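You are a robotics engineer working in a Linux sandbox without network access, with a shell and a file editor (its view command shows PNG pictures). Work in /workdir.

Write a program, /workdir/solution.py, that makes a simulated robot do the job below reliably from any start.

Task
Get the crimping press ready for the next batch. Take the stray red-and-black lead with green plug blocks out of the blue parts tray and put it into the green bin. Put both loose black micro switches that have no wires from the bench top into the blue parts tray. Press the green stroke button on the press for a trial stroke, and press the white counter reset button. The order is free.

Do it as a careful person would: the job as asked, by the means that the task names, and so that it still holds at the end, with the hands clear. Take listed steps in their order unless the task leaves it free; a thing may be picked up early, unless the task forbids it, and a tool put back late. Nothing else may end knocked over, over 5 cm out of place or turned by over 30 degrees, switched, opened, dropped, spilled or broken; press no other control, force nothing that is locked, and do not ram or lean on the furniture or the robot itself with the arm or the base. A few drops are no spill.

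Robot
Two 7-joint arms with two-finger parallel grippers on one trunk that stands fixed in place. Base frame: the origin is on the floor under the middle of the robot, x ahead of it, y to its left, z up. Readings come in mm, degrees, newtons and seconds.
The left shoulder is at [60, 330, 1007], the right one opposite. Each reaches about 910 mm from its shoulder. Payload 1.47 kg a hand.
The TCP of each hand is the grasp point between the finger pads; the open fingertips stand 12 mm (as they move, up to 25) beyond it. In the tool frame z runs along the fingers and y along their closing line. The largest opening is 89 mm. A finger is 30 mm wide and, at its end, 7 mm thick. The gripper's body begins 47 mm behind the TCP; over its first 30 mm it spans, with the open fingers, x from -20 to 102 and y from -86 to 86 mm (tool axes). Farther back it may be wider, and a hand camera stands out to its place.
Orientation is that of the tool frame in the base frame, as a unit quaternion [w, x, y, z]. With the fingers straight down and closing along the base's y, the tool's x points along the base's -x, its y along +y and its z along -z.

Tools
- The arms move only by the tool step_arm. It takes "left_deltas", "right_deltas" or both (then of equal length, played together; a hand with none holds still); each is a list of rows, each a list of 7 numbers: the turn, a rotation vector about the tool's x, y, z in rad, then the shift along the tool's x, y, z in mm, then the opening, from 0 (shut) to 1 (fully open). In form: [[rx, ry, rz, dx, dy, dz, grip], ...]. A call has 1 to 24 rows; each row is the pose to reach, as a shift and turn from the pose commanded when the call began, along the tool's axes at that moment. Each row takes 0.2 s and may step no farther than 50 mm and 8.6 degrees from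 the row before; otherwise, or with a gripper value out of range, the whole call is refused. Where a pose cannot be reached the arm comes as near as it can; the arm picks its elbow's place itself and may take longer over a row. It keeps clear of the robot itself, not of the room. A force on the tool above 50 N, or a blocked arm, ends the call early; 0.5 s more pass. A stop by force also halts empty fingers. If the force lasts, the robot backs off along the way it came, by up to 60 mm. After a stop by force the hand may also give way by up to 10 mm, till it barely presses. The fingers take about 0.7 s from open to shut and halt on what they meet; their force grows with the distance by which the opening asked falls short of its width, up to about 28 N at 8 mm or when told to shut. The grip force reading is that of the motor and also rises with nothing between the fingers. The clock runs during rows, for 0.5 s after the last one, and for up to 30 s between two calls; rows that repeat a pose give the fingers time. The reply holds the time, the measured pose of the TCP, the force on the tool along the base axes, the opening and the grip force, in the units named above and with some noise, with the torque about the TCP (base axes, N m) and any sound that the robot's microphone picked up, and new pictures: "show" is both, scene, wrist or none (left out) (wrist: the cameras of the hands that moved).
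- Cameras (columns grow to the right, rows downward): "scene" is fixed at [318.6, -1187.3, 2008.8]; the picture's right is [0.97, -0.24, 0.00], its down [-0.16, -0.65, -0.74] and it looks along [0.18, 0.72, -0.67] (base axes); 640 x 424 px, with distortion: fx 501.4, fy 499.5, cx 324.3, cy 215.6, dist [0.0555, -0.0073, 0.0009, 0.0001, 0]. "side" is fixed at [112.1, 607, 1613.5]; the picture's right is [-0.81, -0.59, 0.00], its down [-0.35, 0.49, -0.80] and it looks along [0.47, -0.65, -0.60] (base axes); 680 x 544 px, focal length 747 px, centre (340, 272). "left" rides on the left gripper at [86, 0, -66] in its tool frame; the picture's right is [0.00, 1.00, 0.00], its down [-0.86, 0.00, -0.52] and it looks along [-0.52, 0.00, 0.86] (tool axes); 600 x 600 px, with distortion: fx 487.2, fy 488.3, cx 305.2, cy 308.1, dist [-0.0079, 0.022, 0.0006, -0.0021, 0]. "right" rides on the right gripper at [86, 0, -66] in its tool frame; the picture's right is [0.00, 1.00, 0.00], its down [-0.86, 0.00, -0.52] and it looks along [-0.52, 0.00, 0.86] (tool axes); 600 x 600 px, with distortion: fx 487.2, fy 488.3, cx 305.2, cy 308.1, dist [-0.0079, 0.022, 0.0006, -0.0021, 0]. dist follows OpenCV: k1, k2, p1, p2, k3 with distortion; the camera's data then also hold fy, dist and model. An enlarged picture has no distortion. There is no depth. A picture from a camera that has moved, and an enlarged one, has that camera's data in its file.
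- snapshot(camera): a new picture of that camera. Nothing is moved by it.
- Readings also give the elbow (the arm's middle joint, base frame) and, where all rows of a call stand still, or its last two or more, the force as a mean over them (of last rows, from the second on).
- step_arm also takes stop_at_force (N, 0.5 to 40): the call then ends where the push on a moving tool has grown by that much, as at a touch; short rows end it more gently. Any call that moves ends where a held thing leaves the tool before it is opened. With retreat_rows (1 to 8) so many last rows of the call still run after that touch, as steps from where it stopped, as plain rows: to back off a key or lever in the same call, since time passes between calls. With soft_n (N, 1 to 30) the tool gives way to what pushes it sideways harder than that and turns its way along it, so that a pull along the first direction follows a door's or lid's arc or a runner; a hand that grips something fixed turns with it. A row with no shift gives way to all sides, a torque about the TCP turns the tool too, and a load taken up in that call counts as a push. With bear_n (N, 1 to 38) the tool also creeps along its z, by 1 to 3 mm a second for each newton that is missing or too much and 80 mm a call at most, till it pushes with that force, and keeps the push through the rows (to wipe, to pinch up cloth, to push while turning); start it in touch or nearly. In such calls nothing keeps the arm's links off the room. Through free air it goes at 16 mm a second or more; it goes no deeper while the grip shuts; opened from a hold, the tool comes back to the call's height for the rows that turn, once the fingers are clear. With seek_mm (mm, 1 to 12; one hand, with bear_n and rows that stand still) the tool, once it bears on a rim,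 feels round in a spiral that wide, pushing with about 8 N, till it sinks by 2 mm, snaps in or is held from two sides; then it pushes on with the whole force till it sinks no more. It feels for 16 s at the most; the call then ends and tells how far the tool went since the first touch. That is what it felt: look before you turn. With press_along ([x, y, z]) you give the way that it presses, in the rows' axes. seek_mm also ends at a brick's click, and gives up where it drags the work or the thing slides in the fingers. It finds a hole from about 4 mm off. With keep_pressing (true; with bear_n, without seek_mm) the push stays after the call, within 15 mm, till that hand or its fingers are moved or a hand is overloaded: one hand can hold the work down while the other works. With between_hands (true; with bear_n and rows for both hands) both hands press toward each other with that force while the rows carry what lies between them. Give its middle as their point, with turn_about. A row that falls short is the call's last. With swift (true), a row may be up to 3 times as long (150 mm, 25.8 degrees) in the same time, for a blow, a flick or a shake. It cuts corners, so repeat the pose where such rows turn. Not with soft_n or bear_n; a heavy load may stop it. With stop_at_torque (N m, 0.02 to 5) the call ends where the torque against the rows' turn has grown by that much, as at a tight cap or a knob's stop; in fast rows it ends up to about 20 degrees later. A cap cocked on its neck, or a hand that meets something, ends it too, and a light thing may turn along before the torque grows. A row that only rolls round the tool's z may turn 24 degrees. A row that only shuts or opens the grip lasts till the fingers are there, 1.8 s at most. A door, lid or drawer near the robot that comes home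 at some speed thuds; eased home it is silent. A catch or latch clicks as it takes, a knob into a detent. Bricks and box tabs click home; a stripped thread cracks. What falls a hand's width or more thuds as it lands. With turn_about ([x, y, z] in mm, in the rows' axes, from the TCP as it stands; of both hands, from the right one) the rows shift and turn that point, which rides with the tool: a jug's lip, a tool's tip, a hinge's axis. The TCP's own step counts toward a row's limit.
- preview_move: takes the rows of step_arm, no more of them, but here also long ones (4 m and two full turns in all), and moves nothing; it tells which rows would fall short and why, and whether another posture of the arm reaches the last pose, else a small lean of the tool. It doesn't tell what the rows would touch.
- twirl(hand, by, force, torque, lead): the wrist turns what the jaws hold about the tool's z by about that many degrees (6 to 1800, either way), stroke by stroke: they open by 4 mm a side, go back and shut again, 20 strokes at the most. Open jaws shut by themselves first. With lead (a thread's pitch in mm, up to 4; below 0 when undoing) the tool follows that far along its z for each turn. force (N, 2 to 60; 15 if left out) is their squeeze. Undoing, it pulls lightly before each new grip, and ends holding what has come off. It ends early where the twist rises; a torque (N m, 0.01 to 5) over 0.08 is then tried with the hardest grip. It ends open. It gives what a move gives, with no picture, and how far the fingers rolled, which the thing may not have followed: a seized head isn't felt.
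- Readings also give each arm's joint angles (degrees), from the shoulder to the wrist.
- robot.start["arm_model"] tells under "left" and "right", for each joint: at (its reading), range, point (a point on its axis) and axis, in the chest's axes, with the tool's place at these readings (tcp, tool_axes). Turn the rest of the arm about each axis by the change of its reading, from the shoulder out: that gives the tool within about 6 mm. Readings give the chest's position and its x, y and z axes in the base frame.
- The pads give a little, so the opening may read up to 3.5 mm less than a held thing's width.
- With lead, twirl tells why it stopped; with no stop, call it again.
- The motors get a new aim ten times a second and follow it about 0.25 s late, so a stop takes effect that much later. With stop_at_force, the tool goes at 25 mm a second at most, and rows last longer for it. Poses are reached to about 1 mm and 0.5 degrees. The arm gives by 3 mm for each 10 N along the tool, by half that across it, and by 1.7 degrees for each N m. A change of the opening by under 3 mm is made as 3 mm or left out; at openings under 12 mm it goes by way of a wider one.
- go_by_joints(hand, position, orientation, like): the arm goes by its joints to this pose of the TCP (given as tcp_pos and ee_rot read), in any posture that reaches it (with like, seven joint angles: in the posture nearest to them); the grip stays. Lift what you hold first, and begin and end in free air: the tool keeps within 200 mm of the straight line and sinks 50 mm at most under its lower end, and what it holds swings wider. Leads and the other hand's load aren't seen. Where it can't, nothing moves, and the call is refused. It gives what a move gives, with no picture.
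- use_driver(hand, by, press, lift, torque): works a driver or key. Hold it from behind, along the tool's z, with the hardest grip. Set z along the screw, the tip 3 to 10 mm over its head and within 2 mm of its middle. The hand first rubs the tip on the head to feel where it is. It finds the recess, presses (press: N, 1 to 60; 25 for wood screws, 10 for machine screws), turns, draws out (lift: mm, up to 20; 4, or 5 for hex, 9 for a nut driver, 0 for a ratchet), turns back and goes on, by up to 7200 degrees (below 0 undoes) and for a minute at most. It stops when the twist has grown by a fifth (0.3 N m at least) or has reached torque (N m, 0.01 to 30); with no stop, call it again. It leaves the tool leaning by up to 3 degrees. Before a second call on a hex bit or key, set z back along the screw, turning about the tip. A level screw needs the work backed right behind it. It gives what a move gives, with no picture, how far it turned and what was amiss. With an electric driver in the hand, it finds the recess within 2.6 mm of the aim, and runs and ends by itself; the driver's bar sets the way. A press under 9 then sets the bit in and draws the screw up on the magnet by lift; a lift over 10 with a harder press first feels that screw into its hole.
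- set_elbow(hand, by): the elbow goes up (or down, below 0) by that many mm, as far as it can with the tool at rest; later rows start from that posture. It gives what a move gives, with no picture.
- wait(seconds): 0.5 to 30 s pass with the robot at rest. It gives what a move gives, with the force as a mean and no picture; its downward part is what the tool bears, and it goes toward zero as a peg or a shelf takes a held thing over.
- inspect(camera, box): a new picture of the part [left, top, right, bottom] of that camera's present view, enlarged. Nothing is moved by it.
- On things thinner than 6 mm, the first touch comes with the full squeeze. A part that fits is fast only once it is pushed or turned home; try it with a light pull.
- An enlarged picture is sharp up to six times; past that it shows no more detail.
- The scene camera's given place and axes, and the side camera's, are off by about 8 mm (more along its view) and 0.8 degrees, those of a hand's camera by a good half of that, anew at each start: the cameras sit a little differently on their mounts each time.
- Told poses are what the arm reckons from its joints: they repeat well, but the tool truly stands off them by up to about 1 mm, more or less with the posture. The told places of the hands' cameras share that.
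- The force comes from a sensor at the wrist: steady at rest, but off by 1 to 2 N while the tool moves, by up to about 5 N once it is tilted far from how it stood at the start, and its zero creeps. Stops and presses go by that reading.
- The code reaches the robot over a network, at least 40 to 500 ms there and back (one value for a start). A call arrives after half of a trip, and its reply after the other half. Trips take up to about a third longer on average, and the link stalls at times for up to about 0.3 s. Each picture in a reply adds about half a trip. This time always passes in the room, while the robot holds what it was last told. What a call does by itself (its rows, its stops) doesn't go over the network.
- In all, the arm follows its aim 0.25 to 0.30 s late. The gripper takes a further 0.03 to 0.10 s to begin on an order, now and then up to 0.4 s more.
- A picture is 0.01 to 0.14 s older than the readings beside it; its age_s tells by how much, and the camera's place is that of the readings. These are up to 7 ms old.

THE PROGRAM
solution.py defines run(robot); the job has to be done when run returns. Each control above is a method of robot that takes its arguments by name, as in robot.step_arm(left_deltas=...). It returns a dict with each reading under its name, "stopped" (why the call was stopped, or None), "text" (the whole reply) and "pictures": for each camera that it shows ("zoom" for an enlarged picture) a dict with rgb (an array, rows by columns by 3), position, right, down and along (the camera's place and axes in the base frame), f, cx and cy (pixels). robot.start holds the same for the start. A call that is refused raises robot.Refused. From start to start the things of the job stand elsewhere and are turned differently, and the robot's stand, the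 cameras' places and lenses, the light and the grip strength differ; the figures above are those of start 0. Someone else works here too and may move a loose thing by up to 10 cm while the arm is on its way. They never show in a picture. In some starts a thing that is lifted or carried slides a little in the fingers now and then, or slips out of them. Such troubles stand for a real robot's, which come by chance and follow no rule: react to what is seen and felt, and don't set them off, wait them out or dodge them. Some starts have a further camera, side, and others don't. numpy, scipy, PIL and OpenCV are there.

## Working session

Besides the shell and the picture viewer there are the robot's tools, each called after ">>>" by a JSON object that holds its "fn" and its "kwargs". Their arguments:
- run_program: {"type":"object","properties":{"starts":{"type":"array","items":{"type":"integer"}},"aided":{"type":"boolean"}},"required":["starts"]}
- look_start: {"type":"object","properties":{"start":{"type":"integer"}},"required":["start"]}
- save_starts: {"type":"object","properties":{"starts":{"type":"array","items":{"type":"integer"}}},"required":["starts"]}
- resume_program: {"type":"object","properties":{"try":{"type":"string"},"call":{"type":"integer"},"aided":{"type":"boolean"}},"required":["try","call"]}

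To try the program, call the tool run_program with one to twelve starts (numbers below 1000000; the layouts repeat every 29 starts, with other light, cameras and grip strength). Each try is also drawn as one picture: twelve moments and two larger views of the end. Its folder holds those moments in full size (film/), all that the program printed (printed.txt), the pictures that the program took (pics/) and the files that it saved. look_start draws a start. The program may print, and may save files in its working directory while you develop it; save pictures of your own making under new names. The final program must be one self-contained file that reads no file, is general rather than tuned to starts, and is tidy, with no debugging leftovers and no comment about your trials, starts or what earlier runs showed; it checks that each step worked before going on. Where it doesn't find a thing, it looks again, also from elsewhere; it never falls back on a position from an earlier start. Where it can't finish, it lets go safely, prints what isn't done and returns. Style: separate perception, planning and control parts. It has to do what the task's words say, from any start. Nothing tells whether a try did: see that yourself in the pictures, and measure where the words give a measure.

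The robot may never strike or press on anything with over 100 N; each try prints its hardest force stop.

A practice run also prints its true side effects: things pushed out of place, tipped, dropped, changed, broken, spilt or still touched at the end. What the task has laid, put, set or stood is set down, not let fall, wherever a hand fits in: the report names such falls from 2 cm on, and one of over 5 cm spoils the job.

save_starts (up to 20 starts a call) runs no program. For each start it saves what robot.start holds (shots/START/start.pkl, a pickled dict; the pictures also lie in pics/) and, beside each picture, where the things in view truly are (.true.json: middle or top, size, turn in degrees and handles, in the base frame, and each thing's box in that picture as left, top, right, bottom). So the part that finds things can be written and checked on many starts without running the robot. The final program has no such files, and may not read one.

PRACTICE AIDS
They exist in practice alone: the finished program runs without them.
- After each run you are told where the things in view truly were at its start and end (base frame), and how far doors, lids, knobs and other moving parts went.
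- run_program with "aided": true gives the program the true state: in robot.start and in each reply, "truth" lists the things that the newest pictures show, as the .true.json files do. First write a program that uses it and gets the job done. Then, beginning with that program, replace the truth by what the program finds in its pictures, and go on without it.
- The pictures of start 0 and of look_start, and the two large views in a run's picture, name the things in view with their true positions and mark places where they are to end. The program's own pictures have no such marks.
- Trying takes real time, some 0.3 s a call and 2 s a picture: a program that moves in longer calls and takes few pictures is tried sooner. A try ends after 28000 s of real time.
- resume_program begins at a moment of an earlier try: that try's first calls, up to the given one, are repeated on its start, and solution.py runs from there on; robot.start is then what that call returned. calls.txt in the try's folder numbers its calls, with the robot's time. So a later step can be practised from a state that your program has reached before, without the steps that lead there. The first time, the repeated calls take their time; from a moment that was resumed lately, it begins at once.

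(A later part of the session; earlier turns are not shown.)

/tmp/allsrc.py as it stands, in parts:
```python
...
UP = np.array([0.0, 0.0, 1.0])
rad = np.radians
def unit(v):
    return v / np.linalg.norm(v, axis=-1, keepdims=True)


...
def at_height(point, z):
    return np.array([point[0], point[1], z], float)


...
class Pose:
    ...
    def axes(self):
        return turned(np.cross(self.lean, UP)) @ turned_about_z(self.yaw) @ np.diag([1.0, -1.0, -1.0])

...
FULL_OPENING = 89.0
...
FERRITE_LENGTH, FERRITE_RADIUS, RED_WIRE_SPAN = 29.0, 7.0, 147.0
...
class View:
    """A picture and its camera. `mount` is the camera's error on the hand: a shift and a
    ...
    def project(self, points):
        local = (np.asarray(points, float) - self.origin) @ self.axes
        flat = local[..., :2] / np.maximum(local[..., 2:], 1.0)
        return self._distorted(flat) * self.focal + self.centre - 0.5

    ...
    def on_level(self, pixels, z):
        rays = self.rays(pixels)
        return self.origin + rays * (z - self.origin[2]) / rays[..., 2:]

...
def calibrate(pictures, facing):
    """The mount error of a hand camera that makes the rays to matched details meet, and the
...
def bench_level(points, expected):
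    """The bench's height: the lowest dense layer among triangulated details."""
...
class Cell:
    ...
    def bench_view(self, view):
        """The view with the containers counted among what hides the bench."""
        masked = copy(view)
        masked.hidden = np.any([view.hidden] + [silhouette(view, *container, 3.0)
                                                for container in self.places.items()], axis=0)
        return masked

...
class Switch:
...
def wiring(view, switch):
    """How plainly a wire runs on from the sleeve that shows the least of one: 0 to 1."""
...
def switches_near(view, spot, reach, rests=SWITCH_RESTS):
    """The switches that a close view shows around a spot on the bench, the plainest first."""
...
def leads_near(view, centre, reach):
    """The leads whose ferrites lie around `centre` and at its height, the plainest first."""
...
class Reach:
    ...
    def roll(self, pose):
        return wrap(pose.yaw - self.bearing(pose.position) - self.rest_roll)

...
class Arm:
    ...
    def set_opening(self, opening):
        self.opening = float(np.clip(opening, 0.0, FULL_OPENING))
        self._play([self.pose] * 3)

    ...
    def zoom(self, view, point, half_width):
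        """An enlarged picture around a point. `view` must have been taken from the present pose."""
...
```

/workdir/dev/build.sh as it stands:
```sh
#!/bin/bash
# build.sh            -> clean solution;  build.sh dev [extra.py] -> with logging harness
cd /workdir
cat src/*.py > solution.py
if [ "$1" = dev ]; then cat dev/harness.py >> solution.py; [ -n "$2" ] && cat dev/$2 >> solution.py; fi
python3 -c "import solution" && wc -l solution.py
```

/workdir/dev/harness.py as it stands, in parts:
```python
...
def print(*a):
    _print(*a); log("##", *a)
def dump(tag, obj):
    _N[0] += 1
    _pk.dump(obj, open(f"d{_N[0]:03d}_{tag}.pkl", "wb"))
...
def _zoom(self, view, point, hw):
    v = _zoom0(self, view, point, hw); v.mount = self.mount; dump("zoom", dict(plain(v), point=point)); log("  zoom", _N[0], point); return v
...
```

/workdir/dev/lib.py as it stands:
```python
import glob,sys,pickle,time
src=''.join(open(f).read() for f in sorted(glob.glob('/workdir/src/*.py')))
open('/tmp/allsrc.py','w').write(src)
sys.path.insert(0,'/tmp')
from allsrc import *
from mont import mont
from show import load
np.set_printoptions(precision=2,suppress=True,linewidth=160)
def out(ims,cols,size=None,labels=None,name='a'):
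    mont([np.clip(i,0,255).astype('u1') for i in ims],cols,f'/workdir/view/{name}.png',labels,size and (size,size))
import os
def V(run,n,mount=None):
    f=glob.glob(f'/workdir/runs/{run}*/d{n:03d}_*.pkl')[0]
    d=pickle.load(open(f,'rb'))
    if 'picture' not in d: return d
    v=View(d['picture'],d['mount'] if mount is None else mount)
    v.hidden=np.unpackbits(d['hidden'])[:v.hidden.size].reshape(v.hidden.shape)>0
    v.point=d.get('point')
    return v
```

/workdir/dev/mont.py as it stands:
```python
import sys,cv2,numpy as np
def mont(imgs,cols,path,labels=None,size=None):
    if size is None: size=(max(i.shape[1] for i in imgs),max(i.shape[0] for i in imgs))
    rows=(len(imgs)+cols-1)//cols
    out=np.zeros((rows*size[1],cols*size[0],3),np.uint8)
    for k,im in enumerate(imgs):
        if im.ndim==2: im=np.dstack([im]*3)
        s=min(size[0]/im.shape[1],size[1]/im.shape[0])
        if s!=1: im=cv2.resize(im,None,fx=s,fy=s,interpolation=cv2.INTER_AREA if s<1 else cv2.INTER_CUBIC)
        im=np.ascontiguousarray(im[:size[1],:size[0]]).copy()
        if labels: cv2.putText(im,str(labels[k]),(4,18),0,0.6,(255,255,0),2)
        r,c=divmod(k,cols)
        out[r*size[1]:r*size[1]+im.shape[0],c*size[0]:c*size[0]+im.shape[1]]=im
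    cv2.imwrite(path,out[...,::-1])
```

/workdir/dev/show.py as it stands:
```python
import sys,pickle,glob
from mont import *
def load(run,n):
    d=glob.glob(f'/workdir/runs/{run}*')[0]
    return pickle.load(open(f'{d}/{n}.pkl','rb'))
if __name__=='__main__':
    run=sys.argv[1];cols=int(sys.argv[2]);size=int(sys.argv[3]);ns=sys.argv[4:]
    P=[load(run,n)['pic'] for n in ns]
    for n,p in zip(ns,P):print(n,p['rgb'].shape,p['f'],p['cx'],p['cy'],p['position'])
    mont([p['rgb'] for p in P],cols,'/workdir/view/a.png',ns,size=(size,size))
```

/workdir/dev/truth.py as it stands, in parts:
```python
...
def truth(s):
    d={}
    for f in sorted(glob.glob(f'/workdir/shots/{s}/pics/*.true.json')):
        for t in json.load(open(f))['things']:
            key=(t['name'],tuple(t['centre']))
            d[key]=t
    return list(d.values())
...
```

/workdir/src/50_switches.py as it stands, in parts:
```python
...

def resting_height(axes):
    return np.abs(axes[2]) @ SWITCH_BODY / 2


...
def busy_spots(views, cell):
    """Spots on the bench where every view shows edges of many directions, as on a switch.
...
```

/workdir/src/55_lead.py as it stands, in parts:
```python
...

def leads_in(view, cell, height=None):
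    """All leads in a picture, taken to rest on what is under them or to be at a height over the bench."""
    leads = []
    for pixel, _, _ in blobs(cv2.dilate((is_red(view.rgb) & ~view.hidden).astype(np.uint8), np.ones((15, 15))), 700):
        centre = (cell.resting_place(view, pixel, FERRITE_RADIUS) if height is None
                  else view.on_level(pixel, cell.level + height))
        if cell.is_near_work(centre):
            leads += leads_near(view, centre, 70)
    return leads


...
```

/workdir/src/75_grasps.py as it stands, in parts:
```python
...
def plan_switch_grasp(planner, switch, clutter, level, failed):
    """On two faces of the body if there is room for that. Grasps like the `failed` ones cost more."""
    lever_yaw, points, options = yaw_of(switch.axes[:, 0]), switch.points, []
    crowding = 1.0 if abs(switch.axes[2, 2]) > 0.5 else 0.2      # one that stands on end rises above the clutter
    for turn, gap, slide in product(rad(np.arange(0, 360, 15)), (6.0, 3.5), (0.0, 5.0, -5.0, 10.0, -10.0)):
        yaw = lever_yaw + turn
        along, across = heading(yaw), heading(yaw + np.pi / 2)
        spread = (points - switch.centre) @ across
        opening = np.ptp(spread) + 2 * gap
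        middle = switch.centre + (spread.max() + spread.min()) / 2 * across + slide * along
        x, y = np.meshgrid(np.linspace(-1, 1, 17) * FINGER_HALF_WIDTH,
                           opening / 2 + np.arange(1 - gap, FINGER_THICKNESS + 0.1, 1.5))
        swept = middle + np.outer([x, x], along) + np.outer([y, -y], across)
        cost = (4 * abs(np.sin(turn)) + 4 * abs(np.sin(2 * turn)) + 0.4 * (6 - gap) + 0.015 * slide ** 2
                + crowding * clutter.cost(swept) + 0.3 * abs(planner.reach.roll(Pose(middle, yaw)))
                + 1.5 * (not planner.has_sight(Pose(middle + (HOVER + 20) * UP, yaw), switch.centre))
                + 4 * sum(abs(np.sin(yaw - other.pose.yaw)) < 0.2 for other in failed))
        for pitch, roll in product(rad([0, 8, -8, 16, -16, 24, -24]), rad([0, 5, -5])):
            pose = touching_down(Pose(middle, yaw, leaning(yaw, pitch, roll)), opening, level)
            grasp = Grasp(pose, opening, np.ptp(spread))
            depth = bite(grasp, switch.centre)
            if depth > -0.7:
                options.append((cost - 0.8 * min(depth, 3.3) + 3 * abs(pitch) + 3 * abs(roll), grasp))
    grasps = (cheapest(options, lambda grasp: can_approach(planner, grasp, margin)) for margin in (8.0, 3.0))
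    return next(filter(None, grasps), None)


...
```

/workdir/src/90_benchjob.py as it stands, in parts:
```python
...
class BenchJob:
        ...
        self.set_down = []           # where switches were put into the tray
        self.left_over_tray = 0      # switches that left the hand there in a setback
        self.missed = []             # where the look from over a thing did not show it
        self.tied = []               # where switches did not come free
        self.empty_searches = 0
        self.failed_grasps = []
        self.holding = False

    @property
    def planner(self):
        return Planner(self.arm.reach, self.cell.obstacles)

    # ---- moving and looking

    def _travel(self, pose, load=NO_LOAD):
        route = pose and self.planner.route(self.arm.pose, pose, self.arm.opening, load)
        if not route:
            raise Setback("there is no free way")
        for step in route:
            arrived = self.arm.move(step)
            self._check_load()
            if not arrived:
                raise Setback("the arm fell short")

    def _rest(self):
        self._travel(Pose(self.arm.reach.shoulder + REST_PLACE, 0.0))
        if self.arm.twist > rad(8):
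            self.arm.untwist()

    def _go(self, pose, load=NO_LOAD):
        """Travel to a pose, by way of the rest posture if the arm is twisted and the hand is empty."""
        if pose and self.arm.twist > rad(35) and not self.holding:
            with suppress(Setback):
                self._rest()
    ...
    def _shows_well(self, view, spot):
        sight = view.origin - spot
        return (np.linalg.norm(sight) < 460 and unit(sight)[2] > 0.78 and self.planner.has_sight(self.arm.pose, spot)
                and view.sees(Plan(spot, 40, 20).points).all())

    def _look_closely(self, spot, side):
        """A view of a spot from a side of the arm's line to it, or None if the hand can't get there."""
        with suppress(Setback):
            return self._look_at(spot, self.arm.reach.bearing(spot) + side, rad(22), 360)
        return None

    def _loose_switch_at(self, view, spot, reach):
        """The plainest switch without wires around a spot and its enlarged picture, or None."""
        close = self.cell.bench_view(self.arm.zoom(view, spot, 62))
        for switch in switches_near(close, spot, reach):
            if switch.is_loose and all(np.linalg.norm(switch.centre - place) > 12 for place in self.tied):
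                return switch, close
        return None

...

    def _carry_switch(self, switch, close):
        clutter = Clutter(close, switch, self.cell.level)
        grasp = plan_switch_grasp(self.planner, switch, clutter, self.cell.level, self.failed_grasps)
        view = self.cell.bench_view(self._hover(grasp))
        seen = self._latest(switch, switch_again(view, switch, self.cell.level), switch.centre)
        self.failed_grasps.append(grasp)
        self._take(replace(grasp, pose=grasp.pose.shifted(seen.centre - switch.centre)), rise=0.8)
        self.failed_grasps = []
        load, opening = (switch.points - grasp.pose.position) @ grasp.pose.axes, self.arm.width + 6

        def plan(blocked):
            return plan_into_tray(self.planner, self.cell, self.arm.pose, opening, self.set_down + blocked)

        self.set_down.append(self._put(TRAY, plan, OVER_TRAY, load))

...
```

View /workdir/view/a.png

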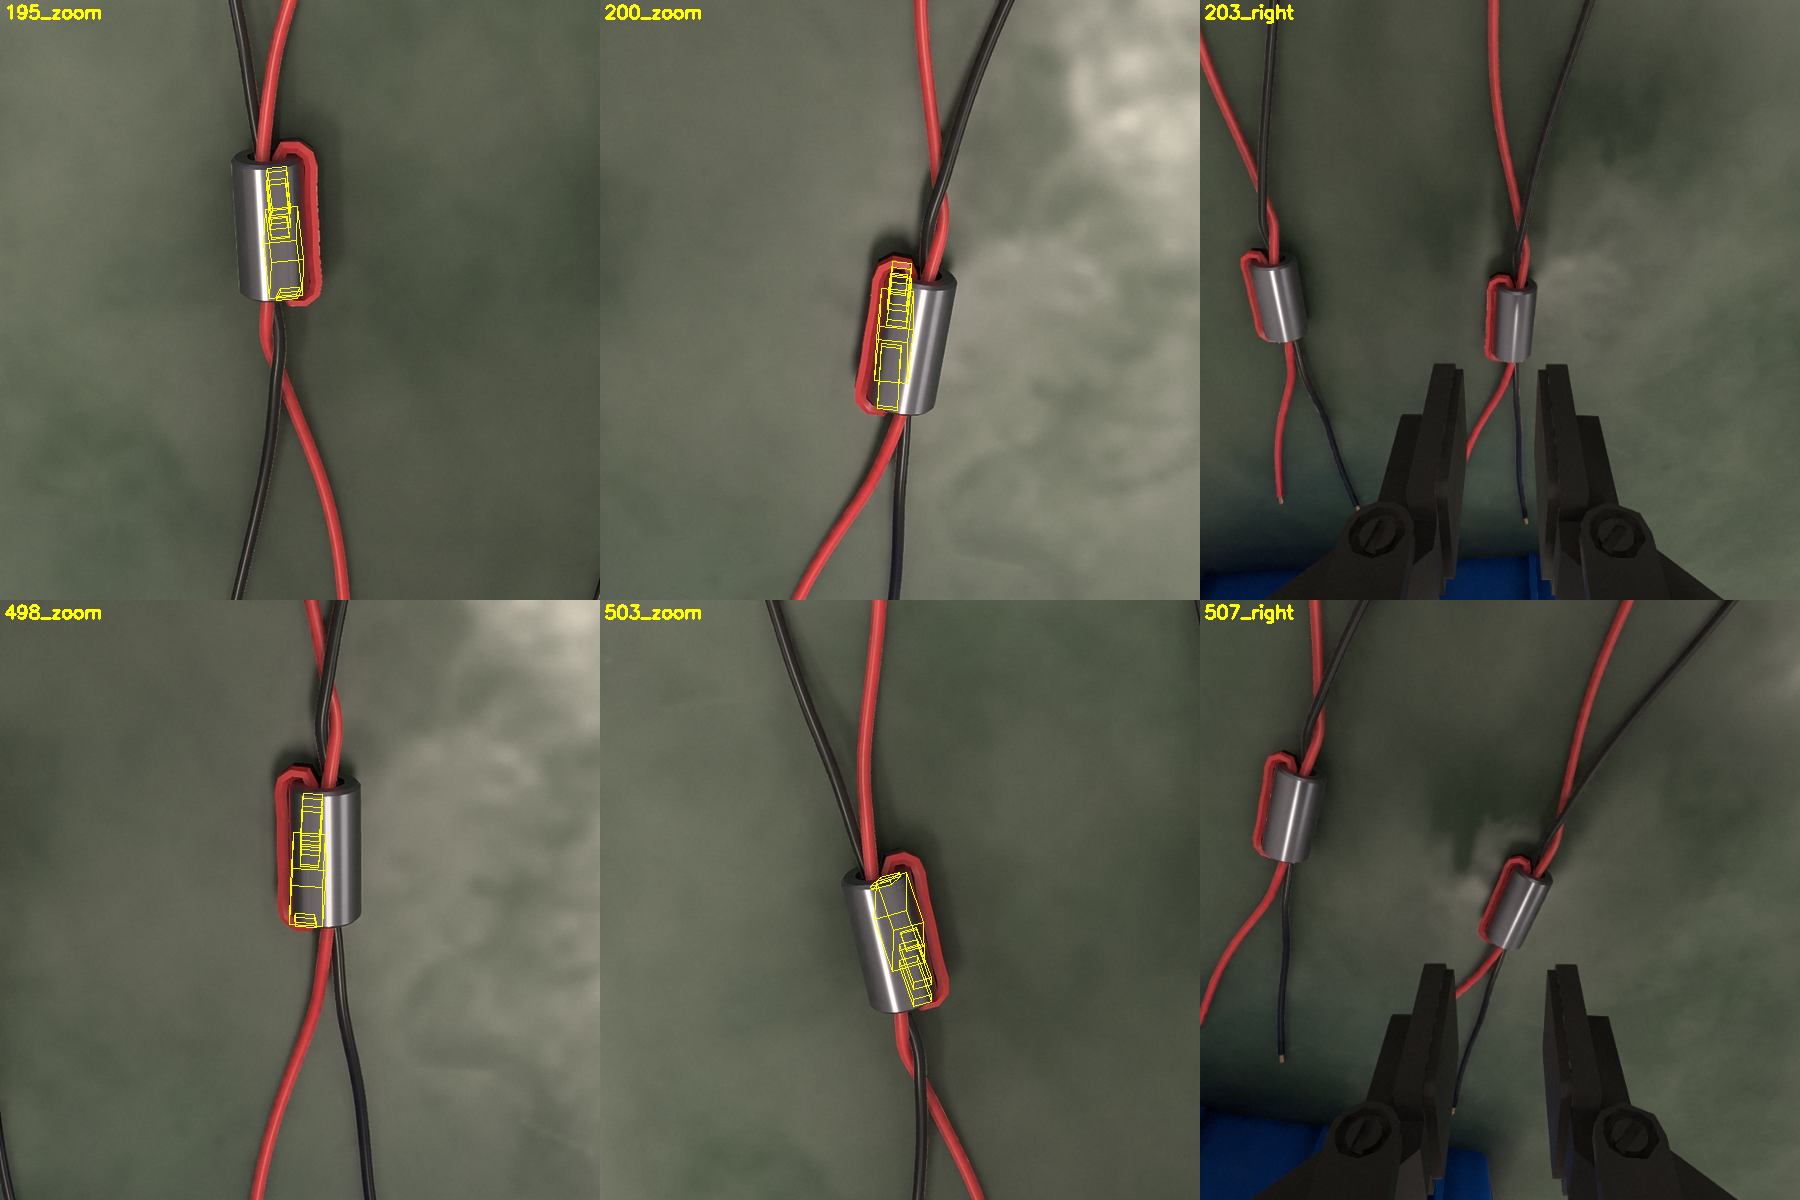

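```bash
cd /workdir/dev; cat t_loose.py; cat truth.py; ls ../runs/*/d*_zoom.pkl | wc -l; ls ../runs/015*/pics/*_zoom.png | wc -l
```

```text
# all matches in all zooms of a run, against the truth
from lib import *
from truth import truth
from multiprocessing import Pool
def job(a):
    f,lev,tr=a
    d=pickle.load(open(f,'rb')); v=View(d['picture'],d['mount']); v.hidden=np.unpackbits(d['hidden'])[:v.hidden.size].reshape(v.hidden.shape)>0
    o=[]
    for s in switches_near(v,at_height(d['point'],lev),20):
        dd=min([np.linalg.norm((s.centre-t)[:2]) for t in tr]+[99])
        o.append((f.split('/')[-2],f.split('/')[-1][:4],dd<8,round(s.likeness,2),round(s.wiring,2),s.centre.round(),s.axes[2].round()))
    return o
if __name__=='__main__':
    jobs=[]
    for d in sorted(glob.glob(f'/workdir/runs/{sys.argv[1]}*')):
        s=int(d.split('start')[-1]); tr=[t['centre'] for t in truth(s%29) if 'switch' in t['name'] and 'spare' in t['name'] or 'loose' in t['name']]
        lev=pickle.load(open(sorted(glob.glob(d+'/d*_cal.pkl'))[0],'rb'))['level']
        jobs+=[(f,lev,tr) for f in sorted(glob.glob(d+'/d*_zoom.pkl'))]
    print(len(jobs))
    R=[x for o in Pool(2).map(job,jobs) for x in o]
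    print('true', sorted((r[3],r[4]) for r in R if r[2]))
    for r in R:
        if not r[2] and r[3]>0.41 and r[4]<0.55: print('false',r)
import json,glob,pickle,os
def truth(s):
    d={}
    for f in sorted(glob.glob(f'/workdir/shots/{s}/pics/*.true.json')):
        for t in json.load(open(f))['things']:
            key=(t['name'],tuple(t['centre']))
            d[key]=t
    return list(d.values())
def start(s):
    return pickle.load(open(f'/workdir/shots/{s}/start.pkl','rb'))
if __name__=='__main__':
    for s in sorted(int(x) for x in os.listdir('/workdir/shots')):
        st=start(s)
        print('---',s,list(st['pictures']),st['left_tcp_pos'],st['right_tcp_pos'],st['chest position'])
        for t in sorted(truth(s),key=lambda t:t['name']):
            if t['name'] in('terminal reel','press ram'):continue
            print('   ',t['name'],t['centre'],t.get('size',''),t.get('yaw',''),t.get('tilt',''),t.get('axis',''),t.get('now',''))
973
218
```

```bash
cd /workdir/dev; cat > t_all.py <<'E'
# every match in every stored close-up -> /workdir/view/matches.pkl
import json
from lib import *
from truth import truth
from multiprocessing import Pool
from PIL import Image
def P(f):
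    j=json.load(open(f[:-4]+'.json')); j['rgb']=np.array(Image.open(f).convert('RGB')); return j
def getview(f,mount):
    if f.endswith('pkl'):
        d=pickle.load(open(f,'rb')); v=View(d['picture'],d['mount']); v.hidden=np.unpackbits(d['hidden'])[:v.hidden.size].reshape(v.hidden.shape)>0
        return v
    return View(P(f),mount)
def job(a):
    f,lev,tr,mount=a
    cv2.setNumThreads(1)
    v=getview(f,mount); spot=v.on_level(v.size/2,lev)
    if f.endswith('pkl'): spot=at_height(pickle.load(open(f,'rb'))['point'],lev)
    o=[]
    for s in switches_near(v,spot,20):
        dd=min([np.linalg.norm((s.centre-t)[:2]) for t in tr]+[99])
        fe=[np.linalg.norm((l.ferrite.origin-s.centre)[:2]) for l in leads_near(v,at_height(s.centre,lev+7),14)] if s.likeness>0.4 else []
        o.append(dict(run=f.split('/')[3],f=f,mount=mount,true=dd<7,like=s.likeness,wiring=s.wiring,centre=s.centre,axes=s.axes,sight=unit(v.origin-s.centre),ferrite=min(fe+[99])))
    return o
if __name__=='__main__':
    jobs=[]
    for d in sorted(glob.glob('/workdir/runs/00[78]*')+glob.glob('/workdir/runs/01[235]*')):
        s=int(d.split('start')[-1]); tr=[t['centre'] for t in truth(s%29) if 'spare' in t['name']]
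        cal=sorted(glob.glob(d+'/d*_cal.pkl'))
        if cal:
            lev=pickle.load(open(cal[0],'rb'))['level']
            jobs+=[(f,lev,tr,None) for f in sorted(glob.glob(d+'/d*_zoom.pkl'))]
        elif '015' in d:
            pics=[P(f) for f in sorted(glob.glob(d+'/pics/*_right.png'))[1:8]]
            m,pts=calibrate(pics,-UP); lev=bench_level(pts,750)
            jobs+=[(f,lev,tr,m) for f in sorted(glob.glob(d+'/pics/*_zoom.png'))]
    print(len(jobs),flush=True)
    R=[x for o in Pool(2).map(job,jobs,chunksize=4) for x in o]
    pickle.dump(R,open('/workdir/view/matches.pkl','wb')); print(len(R))
E
time OMP_NUM_THREADS=1 OPENBLAS_NUM_THREADS=1 python3 t_all.py
```

```text
898
Still running in the background as job /tmp/bash_jobs.1000/1683a8166652 (pid 6610).
```

```bash
J=/tmp/bash_jobs.1000/1683a8166652; for i in $(seq 56); do [ -f $J/rc ] && break; sleep 10; done; cat $J/stdout $J/stderr; ps aux | grep t_all | head -4
```

```text
898
agent     7197  0.0  0.0   4320  2696 ?        S    00:05   0:00 grep t_all
```

```bash
J=/tmp/bash_jobs.1000/1683a8166652; kill -- -$(cat $J/pid); sleep 1; cd /workdir/dev; sed -i 's/^from multiprocessing import Pool/import multiprocessing as mp/; s/Pool(2).map(job,jobs,chunksize=4)/mp.get_context("spawn").Pool(2).map(job,jobs,chunksize=4)/' t_all.py; sed -i "s#^open('/tmp/allsrc.py','w').write(src)#import os\nif not os.path.exists('/tmp/allsrc.py') or open('/tmp/allsrc.py').read()!=src: open('/tmp/allsrc.py','w').write(src)#" lib.py; (OMP_NUM_THREADS=1 OPENBLAS_NUM_THREADS=1 nohup python3 t_all.py > /tmp/t_all.out 2>&1 &); sleep 150; cat /tmp/t_all.out; ps aux | grep "multiprocessing" | head -4 | cut -c1-110
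```

```text
898
agent     7233  0.0  0.0   4324  2644 ?        S    00:09   0:00 grep multiprocessing
```

```bash
for i in $(seq 57); do pgrep -f t_all.py >/dev/null || break; sleep 10; done; cat /tmp/t_all.out
```

```text
898
917
```

```bash
cd /workdir/dev; cat > /tmp/v.py <<'E'
import pickle,numpy as np,os
np.set_printoptions(precision=2,suppress=True,linewidth=170)
R=pickle.load(open('/workdir/view/matches.pkl','rb'))
stand=lambda r:abs(r['axes'][2,2])<0.5
def h(x,b): return dict(zip(b,np.histogram(x,b+[9])[0].tolist()))
B=[0,.1,.2,.3,.45,.55,.65,.75]
L=[0.33,.4,.44,.48,.52,.56,.6,.7]
for nm,sel in (('true flat',lambda r:r['true'] and not stand(r)),('true standing',lambda r:r['true'] and stand(r)),('other flat',lambda r:not r['true'] and not stand(r)),('other standing',lambda r:not r['true'] and stand(r))):
    X=[r for r in R if sel(r)]
    print(nm,len(X),'\n  like',h([r['like'] for r in X],L),'\n  wiring(like>.44)',h([r['wiring'] for r in X if r['like']>.44],B),'ferrite',sum(r['ferrite']<12 for r in X))
for r in R:
    if not r['true'] and r['like']>.44 and (r['wiring']<.55 or stand(r)):
        print(r['run'],os.path.basename(r['f'])[:4],r['centre'].round(),'stand' if stand(r) else 'flat',f"s{r['like']:.2f} w{r['wiring']:.2f} fe{r['ferrite']:.0f}")
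print()
for r in R:
    if r['true'] and not stand(r) and (r['like']<.5 or r['wiring']>.3):
        print(r['run'],os.path.basename(r['f'])[:4],r['centre'].round(),f"s{r['like']:.2f} w{r['wiring']:.2f} fe{r['ferrite']:.0f}")
E
python3 /tmp/v.py
```

```text
true flat 190 
  like {0.33: 0, 0.4: 0, 0.44: 0, 0.48: 0, 0.52: 0, 0.56: 0, 0.6: 68, 0.7: 122} 
  wiring(like>.44) {0: 184, 0.1: 6, 0.2: 0, 0.3: 0, 0.45: 0, 0.55: 0, 0.65: 0, 0.75: 0} ferrite 0
true standing 15 
  like {0.33: 0, 0.4: 0, 0.44: 1, 0.48: 5, 0.52: 7, 0.56: 2, 0.6: 0, 0.7: 0} 
  wiring(like>.44) {0: 5, 0.1: 1, 0.2: 2, 0.3: 0, 0.45: 1, 0.55: 5, 0.65: 1, 0.75: 0} ferrite 0
other flat 501 
  like {0.33: 32, 0.4: 25, 0.44: 41, 0.48: 29, 0.52: 23, 0.56: 50, 0.6: 190, 0.7: 111} 
  wiring(like>.44) {0: 5, 0.1: 0, 0.2: 0, 0.3: 0, 0.45: 0, 0.55: 2, 0.65: 28, 0.75: 409} ferrite 0
other standing 211 
  like {0.33: 121, 0.4: 24, 0.44: 25, 0.48: 12, 0.52: 2, 0.56: 1, 0.6: 0, 0.7: 0} 
  wiring(like>.44) {0: 1, 0.1: 1, 0.2: 1, 0.3: 7, 0.45: 5, 0.55: 3, 0.65: 1, 0.75: 21} ferrite 27
007_start21 d061 [ 743. -251.  755.] flat s0.52 w0.00 fe99
007_start27 d094 [567. -87. 751.] flat s0.72 w0.00 fe99
007_start8 d023 [389.  59. 757.] flat s0.49 w0.04 fe99
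007_start8 d052 [508.  14. 764.] stand s0.49 w0.86 fe99
007_start8 d113 [389.  59. 757.] flat s0.49 w0.03 fe99
007_start8 d190 [390.  59. 757.] flat s0.49 w0.03 fe99
012_start132 d069 [557. 163. 763.] stand s0.49 w0.82 fe99
012_start132 d069 [556. 175. 763.] stand s0.44 w0.21 fe99
012_start132 d117 [559. 165. 763.] stand s0.49 w0.85 fe99
012_start132 d160 [560. 166. 763.] stand s0.48 w0.83 fe99
012_start132 d186 [ 732. -162.  763.] stand s0.45 w0.41 fe5
012_start132 d188 [ 730. -155.  763.] stand s0.48 w0.59 fe6
012_start132 d189 [ 730. -155.  763.] stand s0.48 w0.51 fe6
012_start132 d192 [ 716. -312.  763.] stand s0.44 w0.92 fe99
012_start132 d314 [559. 165. 763.] stand s0.51 w0.80 fe99
012_start132 d351 [559. 165. 763.] stand s0.47 w0.89 fe99
012_start132 d374 [ 732. -163.  763.] stand s0.45 w0.34 fe5
012_start132 d376 [ 730. -155.  763.] stand s0.48 w0.64 fe6
012_start132 d377 [ 730. -155.  763.] stand s0.48 w0.58 fe6
012_start132 d379 [ 716. -321.  763.] stand s0.46 w0.77 fe99
012_start132 d402 [559. 167. 763.] stand s0.48 w0.91 fe99
012_start132 d477 [560. 165. 763.] stand s0.47 w0.91 fe99
012_start132 d488 [558. 165. 763.] stand s0.47 w0.84 fe99
012_start132 d495 [ 732. -162.  763.] stand s0.45 w0.33 fe5
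012_start132 d497 [ 730. -154.  763.] stand s0.44 w0.77 fe6
012_start132 d501 [ 717. -312.  763.] stand s0.46 w0.94 fe99
012_start132 d502 [ 748. -310.  763.] stand s0.53 w0.96 fe99
012_start132 d526 [557. 164. 763.] stand s0.47 w0.79 fe99
013_start119 d058 [561.  19. 762.] stand s0.54 w0.96 fe99
013_start119 d069 [515.  63. 762.] stand s0.51 w0.95 fe99
013_start119 d073 [ 734. -311.  762.] stand s0.50 w0.07 fe5
013_start119 d075 [ 733. -305.  762.] stand s0.49 w0.40 fe7
013_start119 d076 [ 733. -305.  762.] stand s0.49 w0.50 fe6
013_start119 d078 [ 717. -470.  762.] stand s0.46 w0.73 fe99
015_start153 195_ [ 683. -314.  754.] stand s0.47 w0.32 fe3
015_start153 200_ [ 684. -310.  754.] stand s0.49 w0.16 fe5
015_start153 252_ [511.  18. 754.] stand s0.59 w0.88 fe99
015_start153 290_ [ 685. -304.  754.] stand s0.46 w0.51 fe3
015_start153 294_ [ 686. -305.  754.] stand s0.47 w0.51 fe6
015_start153 301_ [ 700. -459.  754.] stand s0.45 w0.96 fe99
015_start153 302_ [ 672. -461.  754.] stand s0.46 w0.47 fe99
015_start153 427_ [ 685. -308.  754.] stand s0.45 w0.90 fe2
015_start153 498_ [ 686. -305.  754.] stand s0.46 w0.41 fe4
015_start153 503_ [ 686. -305.  754.] stand s0.46 w0.40 fe7
015_start153 562_ [461.  33. 754.] stand s0.51 w0.76 fe99
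```

```bash
cd /workdir/dev; cat > /tmp/v.py <<'E'
import sys; sys.path.insert(0,'/workdir/dev')
from t_all import *
R=pickle.load(open('/workdir/view/matches.pkl','rb'))
ang=lambda a,b: np.degrees(Rotation.from_matrix(a['axes'].T@b['axes']).magnitude())
T=[r for r in R if r['true']]
A=[(ang(a,b),np.linalg.norm((a['centre']-b['centre'])[:2])) for a,b in combinations(T,2) if a['run']==b['run'] and np.linalg.norm(a['centre']-b['centre'])<15]
A=np.array(A); print(len(A),np.percentile(A,[50,90,99,100],axis=0))
F=[r for r in R if not r['true'] and r['like']>.44 and abs(r['axes'][2,2])<.5 and r['ferrite']>12]
for a,b in combinations(F,2):
    if a['run']==b['run'] and np.linalg.norm(a['centre']-b['centre'])<6 and ang(a,b)<20 and a['sight']@b['sight']<0.96: print('agree',a['run'],a['centre'].round(),a['wiring'],b['wiring'])
ims=[];lab=[]
for r in R:
    k=(r['run'],os.path.basename(r['f'])[:4])
    if k in(('007_start8','d023'),('012_start132','d069'),('015_start153','302_')) and not r['true'] and r['like']>.44 and r['wiring']<.5:
        v=getview(r['f'],r['mount']); im=v.rgb.copy()
        pts=Switch(r['centre'],r['axes'],0).points
        for face in np.split(pts,len(pts)//4): cv2.polylines(im,[v.project(face).astype('i4')],True,(255,255,0),1)
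        ims.append(im); lab.append(' '.join(k))
out(ims,3,600,lab)
E
python3 /tmp/v.py
```

```text
163 [[0.   0.82]
 [2.   1.98]
 [2.   2.47]
 [4.   3.77]]
```

View /workdir/view/a.png

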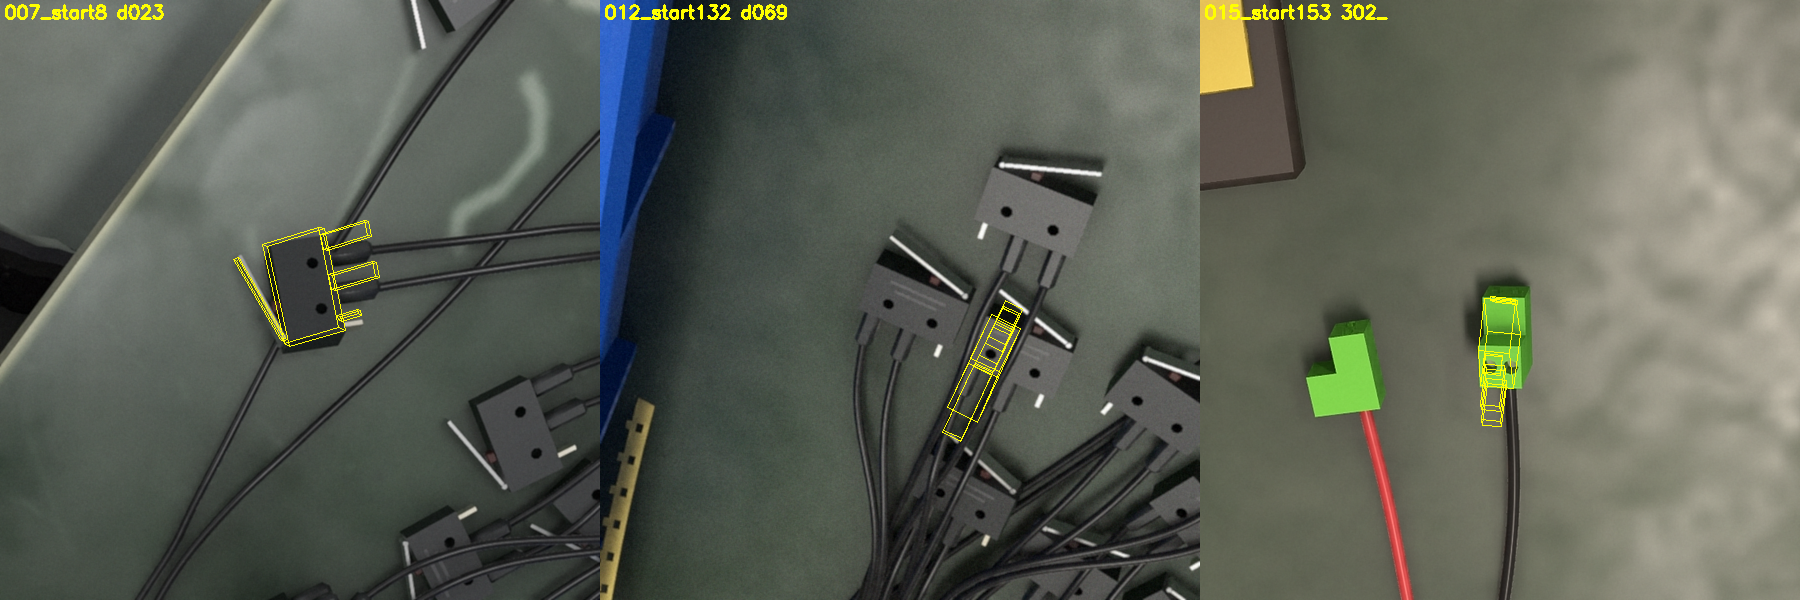

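```bash
cd /workdir && python3 - <<'E'
def sub(p,a,b):
    s=open(p).read(); assert s.count(a)==1,(p,a,s.count(a)); open(p,'w').write(s.replace(a,b))
p='src/50_switches.py'
sub(p,'''    @property
    def is_loose(self):
        return self.likeness > 0.44 and self.wiring < 0.45

''','''    @property
    def stands_on_end(self):
        return abs(self.axes[2, 2]) < 0.5

    @property
    def is_bare(self):
        return self.wiring < 0.35

    @property
    def may_be_loose(self):
        """Behind the raised sleeves of one that stands on end, other wires may pass for its own."""
        return self.likeness > 0.44 and (self.is_bare or self.stands_on_end)

    def agrees_with(self, other):
        turn = Rotation.from_matrix(self.axes.T @ other.axes).magnitude()
        return turn < rad(12) and np.linalg.norm(self.centre - other.centre) < 6

''')
sub(p,'''def resting_height(axes):''','''def is_loose(sightings):
    """Whether agreeing sightings from different sides are enough to show that a switch has no wires."""
    bare = sum(switch.is_bare for switch in sightings)
    return bare >= 2 or (bare == 1 and len(sightings) >= 3)


def resting_height(axes):''')
sub('src/75_grasps.py','''    crowding = 1.0 if abs(switch.axes[2, 2]) > 0.5 else 0.2      # one that stands on end rises above the clutter
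''','''    crowding = 0.2 if switch.stands_on_end else 1.0      # on end, it rises above the clutter
''')
sub('src/55_lead.py','''def leads_in(view''','''def is_ferrite(view, spot):
    """Whether what lies at a spot on the bench is a lead's ferrite."""
    centre = spot + FERRITE_RADIUS * UP
    return any(np.linalg.norm(lead.ferrite.origin - centre) < 12 for lead in leads_near(view, centre, 14))


def leads_in(view''')
p='src/90_benchjob.py'
s=open(p).read()
a=s.index('    def _loose_switch_at('); b=s.index('    def _carry_switch(')
s=s[:a]+'''    def _candidate_at(self, view, spot, reach):
        """The plainest switch around a spot that may be loose, and its enlarged picture, or None."""
        close = self.cell.bench_view(self.arm.zoom(view, spot, 62))
        for switch in switches_near(close, spot, reach):
            if (switch.may_be_loose and all(np.linalg.norm(switch.centre - place) > 12 for place in self.tied)
                    and not is_ferrite(close, at_height(switch.centre, self.cell.level))):
                return switch, close
        return None

    def _confirmed(self, switch, close):
        """Look at a candidate from further sides. Its plainest sighting if it proves loose, else None."""
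        found, spot = [(switch, close)], at_height(switch.centre, self.cell.level)
        for side in np.copysign(1.0, self.arm.reach.roll(self.arm.pose)) * rad([-80, -135, -25, 30, 135]):
            view = self._look_closely(spot, side)
            if view is None:
                continue
            again = self._candidate_at(view, spot, 5)
            if again is None or not again[0].agrees_with(switch):
                break
            found.append(again)
            if is_loose([seen for seen, _ in found]):
                return max(found, key=lambda sighting: sighting[0].likeness)
        return None

    def _find_loose_switch(self, attempt):
        """Enlarge one spot after another until a switch proves to have no wires."""
        if self.spots is None:
            self.spots = busy_spots(self.views, self.cell)
        self.arm.set_opening(FULL_OPENING)
        view = None
        while self.spots:
            spot = self.spots.pop(0)
            if view is None or not self._shows_well(view, spot):
                view = self._look_closely(spot, rad((90, -90, 0)[attempt % 3]))
            candidate = view and self._candidate_at(view, spot, 20)
            if candidate:
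                view, found = None, self._confirmed(*candidate)
                if found:
                    return found
        return None

'''+s[b:]
open(p,'w').write(s)
E
grep -n "is_loose" src/*.py dev/harness.py; dev/build.sh dev; awk 'length>120' src/*.py
```

```text
src/50_switches.py:96:def is_loose(sightings):
src/90_benchjob.py:288:            if is_loose([seen for seen, _ in found]):
1879 solution.py
```

>>> {"fn": "run_program", "kwargs": {"starts": [153,8,37,152], "aided": true}}

```text
start 153: the program ran to its end; ended at 325 s after 165 calls; force stops 0; side effects: none; picture: runs/017_start153/film.png
truly, at the start (base frame, mm): ferrite of the front lead middle [674.0, -19.0, 822.0], turned -74.0 degrees; parts bin middle [452.0, -551.0, 812.0], turned -59.0 degrees; spare micro switch middle [425.0, -103.0, 753.0], turned -26.0 degrees; parts tray middle [705.0, 11.0, 790.0], turned -78.0 degrees; spare micro switch middle [432.0, 3.0, 760.0], turned -118.0 degrees; stroke button middle [560.0, 248.0, 1128.0], slid to -0.0 (shut 0.0, open 4.0); counter reset button middle [560.0, 298.0, 1128.0], slid to -0.0 (shut 0.0, open 4.0); terminal reel middle [519.0, 350.0, 1500.0], turned to 0.0 degrees (shut -190.0, open 360.0); press power switch middle [556.0, 349.0, 1128.0], turned to 90.0 degrees (shut 0.0, open 90.0)
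truly, at the end (base frame, mm): ferrite of the front lead middle [457.0, -552.0, 761.0], turned -161.0 degrees; parts bin middle [452.0, -551.0, 812.0], turned -59.0 degrees; spare micro switch middle [659.0, -72.0, 818.0], turned -26.0 degrees; parts tray middle [705.0, 11.0, 790.0], turned -78.0 degrees; spare micro switch middle [648.0, 0.0, 825.0], turned -118.0 degrees; stroke button middle [560.0, 248.0, 1128.0], slid to -0.0 (shut 0.0, open 4.0); counter reset button middle [560.0, 298.0, 1128.0], slid to -0.0 (shut 0.0, open 4.0); press power switch middle [556.0, 349.0, 1128.0], turned to 90.0 degrees (shut 0.0, open 90.0); terminal reel middle [519.0, 350.0, 1500.0], turned to 0.0 degrees (shut -190.0, open 360.0); press ram middle [569.0, 287.0, 944.0], slid to 0.0 (shut 0.0, open 30.0)
truly, parts that move: stroke button slides from 0 (shut) to 4 (open) mm: -0 at the start, -0 to 4 on the way, -0 at the end; counter reset button slides from 0 (shut) to 4 (open) mm: -0 at the start, -0 to 4 on the way, -0 at the end; terminal reel turns from -190 (shut) to 360 (open) degrees: 0 at the start, 0 to 0 on the way, 0 at the end; press power switch turns from 0 (shut) to 90 (open) degrees: 90 at the start, 90 to 90 on the way, 90 at the end; press ram slides from 0 (shut) to 30 (open) mm: 0 at the start, 0 to 0 on the way, 0 at the end; spent carrier strip turns from -25 (shut) to 40 (open) degrees: -23.7 at the start, -23.7 to -23.7 on the way, -23.7 at the end; ninth switch lever turns from 0 (shut) to 16 (open) degrees: -0 at the start, -0 to -0 on the way, -0 at the end; seventh switch lever turns from 0 (shut) to 16 (open) degrees: -0 at the start, -0 to -0 on the way, -0 at the end
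The press is ready.

start 8: the program ran to its end; ended at 360 s after 181 calls; force stops 0; side effects: none; picture: runs/017_start8/film.png
truly, at the start (base frame, mm): ferrite of the front lead middle [669.0, -19.0, 822.0], turned -73.0 degrees; parts bin middle [452.0, -551.0, 812.0], turned -59.0 degrees; spare micro switch middle [425.0, -103.0, 753.0], turned -26.0 degrees; parts tray middle [705.0, 11.0, 790.0], turned -78.0 degrees; spare micro switch middle [431.0, 3.0, 760.0], turned -114.0 degrees; stroke button middle [560.0, 248.0, 1128.0], slid to -0.0 (shut 0.0, open 4.0); counter reset button middle [560.0, 298.0, 1128.0], slid to -0.0 (shut 0.0, open 4.0); press power switch middle [556.0, 349.0, 1128.0], turned to 90.0 degrees (shut 0.0, open 90.0); terminal reel middle [519.0, 350.0, 1500.0], turned to 0.0 degrees (shut -190.0, open 360.0); press ram middle [569.0, 287.0, 944.0], slid to 0.0 (shut 0.0, open 30.0)
truly, at the end (base frame, mm): ferrite of the front lead middle [456.0, -553.0, 761.0], turned -161.0 degrees; parts bin middle [452.0, -551.0, 812.0], turned -59.0 degrees; spare micro switch middle [657.0, -72.0, 818.0], turned -28.0 degrees; parts tray middle [705.0, 11.0, 790.0], turned -78.0 degrees; spare micro switch middle [647.0, 0.0, 825.0], turned -114.0 degrees; stroke button middle [560.0, 248.0, 1128.0], slid to -0.0 (shut 0.0, open 4.0); counter reset button middle [560.0, 298.0, 1128.0], slid to -0.0 (shut 0.0, open 4.0); press power switch middle [556.0, 349.0, 1128.0], turned to 90.0 degrees (shut 0.0, open 90.0); terminal reel middle [519.0, 350.0, 1500.0], turned to 0.0 degrees (shut -190.0, open 360.0); press ram middle [569.0, 287.0, 944.0], slid to 0.0 (shut 0.0, open 30.0); check sheet middle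 [646.0, 465.0, 951.0], turned -92.0 degrees
truly, parts that move: stroke button slides from 0 (shut) to 4 (open) mm: -0 at the start, -0 to 4 on the way, -0 at the end; counter reset button slides from 0 (shut) to 4 (open) mm: -0 at the start, -0 to 4 on the way, -0 at the end; press power switch turns from 0 (shut) to 90 (open) degrees: 90 at the start, 90 to 90 on the way, 90 at the end; terminal reel turns from -190 (shut) to 360 (open) degrees: 0 at the start, 0 to 0 on the way, 0 at the end; press ram slides from 0 (shut) to 30 (open) mm: 0 at the start, 0 to 0 on the way, 0 at the end; spent carrier strip turns from -25 (shut) to 40 (open) degrees: -23.7 at the start, -23.7 to -23.7 on the way, -23.7 at the end; ninth switch lever turns from 0 (shut) to 16 (open) degrees: -0 at the start, -0 to -0 on the way, -0 at the end; seventh switch lever turns from 0 (shut) to 16 (open) degrees: -0 at the start, -0 to -0 on the way, -0 at the end
The press is ready.

start 37: the program ran to its end; ended at 329 s after 175 calls; force stops 0; side effects: none; picture: runs/017_start37/film.png
truly, at the start (base frame, mm): ferrite of the front lead middle [672.0, -21.0, 822.0], turned -73.0 degrees; parts bin middle [452.0, -551.0, 812.0], turned -59.0 degrees; spare micro switch middle [425.0, -103.0, 753.0], turned -26.0 degrees; parts tray middle [705.0, 11.0, 790.0], turned -78.0 degrees; spare micro switch middle [431.0, 4.0, 760.0], turned -123.0 degrees; stroke button middle [560.0, 248.0, 1128.0], slid to -0.0 (shut 0.0, open 4.0); counter reset button middle [560.0, 298.0, 1128.0], slid to -0.0 (shut 0.0, open 4.0); press power switch middle [556.0, 349.0, 1128.0], turned to 90.0 degrees (shut 0.0, open 90.0); terminal reel middle [519.0, 350.0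, 1500.0], turned to 0.0 degrees (shut -190.0, open 360.0); press ram middle [569.0, 287.0, 944.0], slid to 0.0 (shut 0.0, open 30.0)
truly, at the end (base frame, mm): ferrite of the front lead middle [457.0, -552.0, 761.0], turned -161.0 degrees; parts bin middle [452.0, -551.0, 812.0], turned -59.0 degrees; spare micro switch middle [656.0, -71.0, 818.0], turned -26.0 degrees; parts tray middle [705.0, 11.0, 790.0], turned -78.0 degrees; spare micro switch middle [647.0, -2.0, 825.0], turned -122.0 degrees; stroke button middle [560.0, 248.0, 1128.0], slid to -0.0 (shut 0.0, open 4.0); counter reset button middle [560.0, 298.0, 1128.0], slid to -0.0 (shut 0.0, open 4.0); press power switch middle [556.0, 349.0, 1128.0], turned to 90.0 degrees (shut 0.0, open 90.0); terminal reel middle [519.0, 350.0, 1500.0], turned to 0.0 degrees (shut -190.0, open 360.0); press ram middle [569.0, 287.0, 944.0], slid to 0.0 (shut 0.0, open 30.0)
truly, parts that move: stroke button slides from 0 (shut) to 4 (open) mm: -0 at the start, -0 to 4 on the way, -0 at the end; counter reset button slides from 0 (shut) to 4 (open) mm: -0 at the start, -0 to 4 on the way, -0 at the end; press power switch turns from 0 (shut) to 90 (open) degrees: 90 at the start, 90 to 90 on the way, 90 at the end; terminal reel turns from -190 (shut) to 360 (open) degrees: 0 at the start, 0 to 0 on the way, 0 at the end; press ram slides from 0 (shut) to 30 (open) mm: 0 at the start, 0 to 0 on the way, 0 at the end; spent carrier strip turns from -25 (shut) to 40 (open) degrees: -23.7 at the start, -23.7 to -23.7 on the way, -23.7 at the end; ninth switch lever turns from 0 (shut) to 16 (open) degrees: -0 at the start, -0 to -0 on the way, -0 at the end; seventh switch lever turns from 0 (shut) to 16 (open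) degrees: -0 at the start, -0 to -0 on the way, -0 at the end
The press is ready.

start 152: the program ran to its end; ended at 326 s after 158 calls; force stops 0; side effects: none; picture: runs/017_start152/film.png
truly, at the start (base frame, mm): ferrite of the front lead middle [716.0, -120.0, 822.0], turned -71.0 degrees; parts bin middle [515.0, -506.0, 812.0], turned 78.0 degrees; spare micro switch middle [502.0, -145.0, 755.0], turned -151.0 degrees; parts tray middle [753.0, -89.0, 790.0], turned -79.0 degrees; spare micro switch middle [430.0, -361.0, 753.0], turned -45.0 degrees; stroke button middle [610.0, 148.0, 1128.0], slid to -0.0 (shut 0.0, open 4.0); press power switch middle [606.0, 249.0, 1128.0], turned to 90.0 degrees (shut 0.0, open 90.0); terminal reel middle [569.0, 250.0, 1500.0], turned to 0.0 degrees (shut -190.0, open 360.0); press ram middle [619.0, 187.0, 944.0], slid to 0.0 (shut 0.0, open 30.0)
truly, at the end (base frame, mm): ferrite of the front lead middle [503.0, -505.0, 761.0], turned -24.0 degrees; parts bin middle [515.0, -506.0, 812.0], turned 78.0 degrees; spare micro switch middle [697.0, -101.0, 818.0], turned -152.0 degrees; parts tray middle [753.0, -89.0, 790.0], turned -79.0 degrees; spare micro switch middle [709.0, -204.0, 818.0], turned -44.0 degrees; stroke button middle [610.0, 148.0, 1128.0], slid to -0.0 (shut 0.0, open 4.0); counter reset button middle [610.0, 198.0, 1128.0], slid to -0.0 (shut 0.0, open 4.0); press power switch middle [606.0, 249.0, 1128.0], turned to 90.0 degrees (shut 0.0, open 90.0); black wire end of the front lead middle [450.0, -452.0, 755.0], turned 134.0 degrees; red wire end of the front lead middle [433.0, -468.0, 755.0], turned 165.0 degrees; black wire middle [472.0,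 -480.0, 759.0]; red wire middle [467.0, -483.0, 758.0]; tenth switch lever middle [457.0, -180.0, 753.0], turned to -0.0 degrees (shut 0.0, open 16.0); micro switch middle [458.0, -166.0, 755.0], turned -92.0 degrees; terminal reel middle [569.0, 250.0, 1500.0], turned to 0.0 degrees (shut -190.0, open 360.0)
truly, parts that move: stroke button slides from 0 (shut) to 4 (open) mm: -0 at the start, -0 to 4 on the way, -0 at the end; press power switch turns from 0 (shut) to 90 (open) degrees: 90 at the start, 90 to 90 on the way, 90 at the end; terminal reel turns from -190 (shut) to 360 (open) degrees: 0 at the start, 0 to 0 on the way, 0 at the end; press ram slides from 0 (shut) to 30 (open) mm: 0 at the start, 0 to 0 on the way, 0 at the end; counter reset button slides from 0 (shut) to 4 (open) mm: -0 at the start, -0 to 4 on the way, -0 at the end; sixteenth switch lever turns from 0 (shut) to 16 (open) degrees: -0 at the start, -0 to -0 on the way, -0 at the end; spent carrier strip turns from -25 (shut) to 40 (open) degrees: -23.7 at the start, -23.7 to -23.7 on the way, -23.7 at the end; ninth switch lever turns from 0 (shut) to 16 (open) degrees: -0 at the start, -0 to -0 on the way, -0 at the end
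The press is ready.
```

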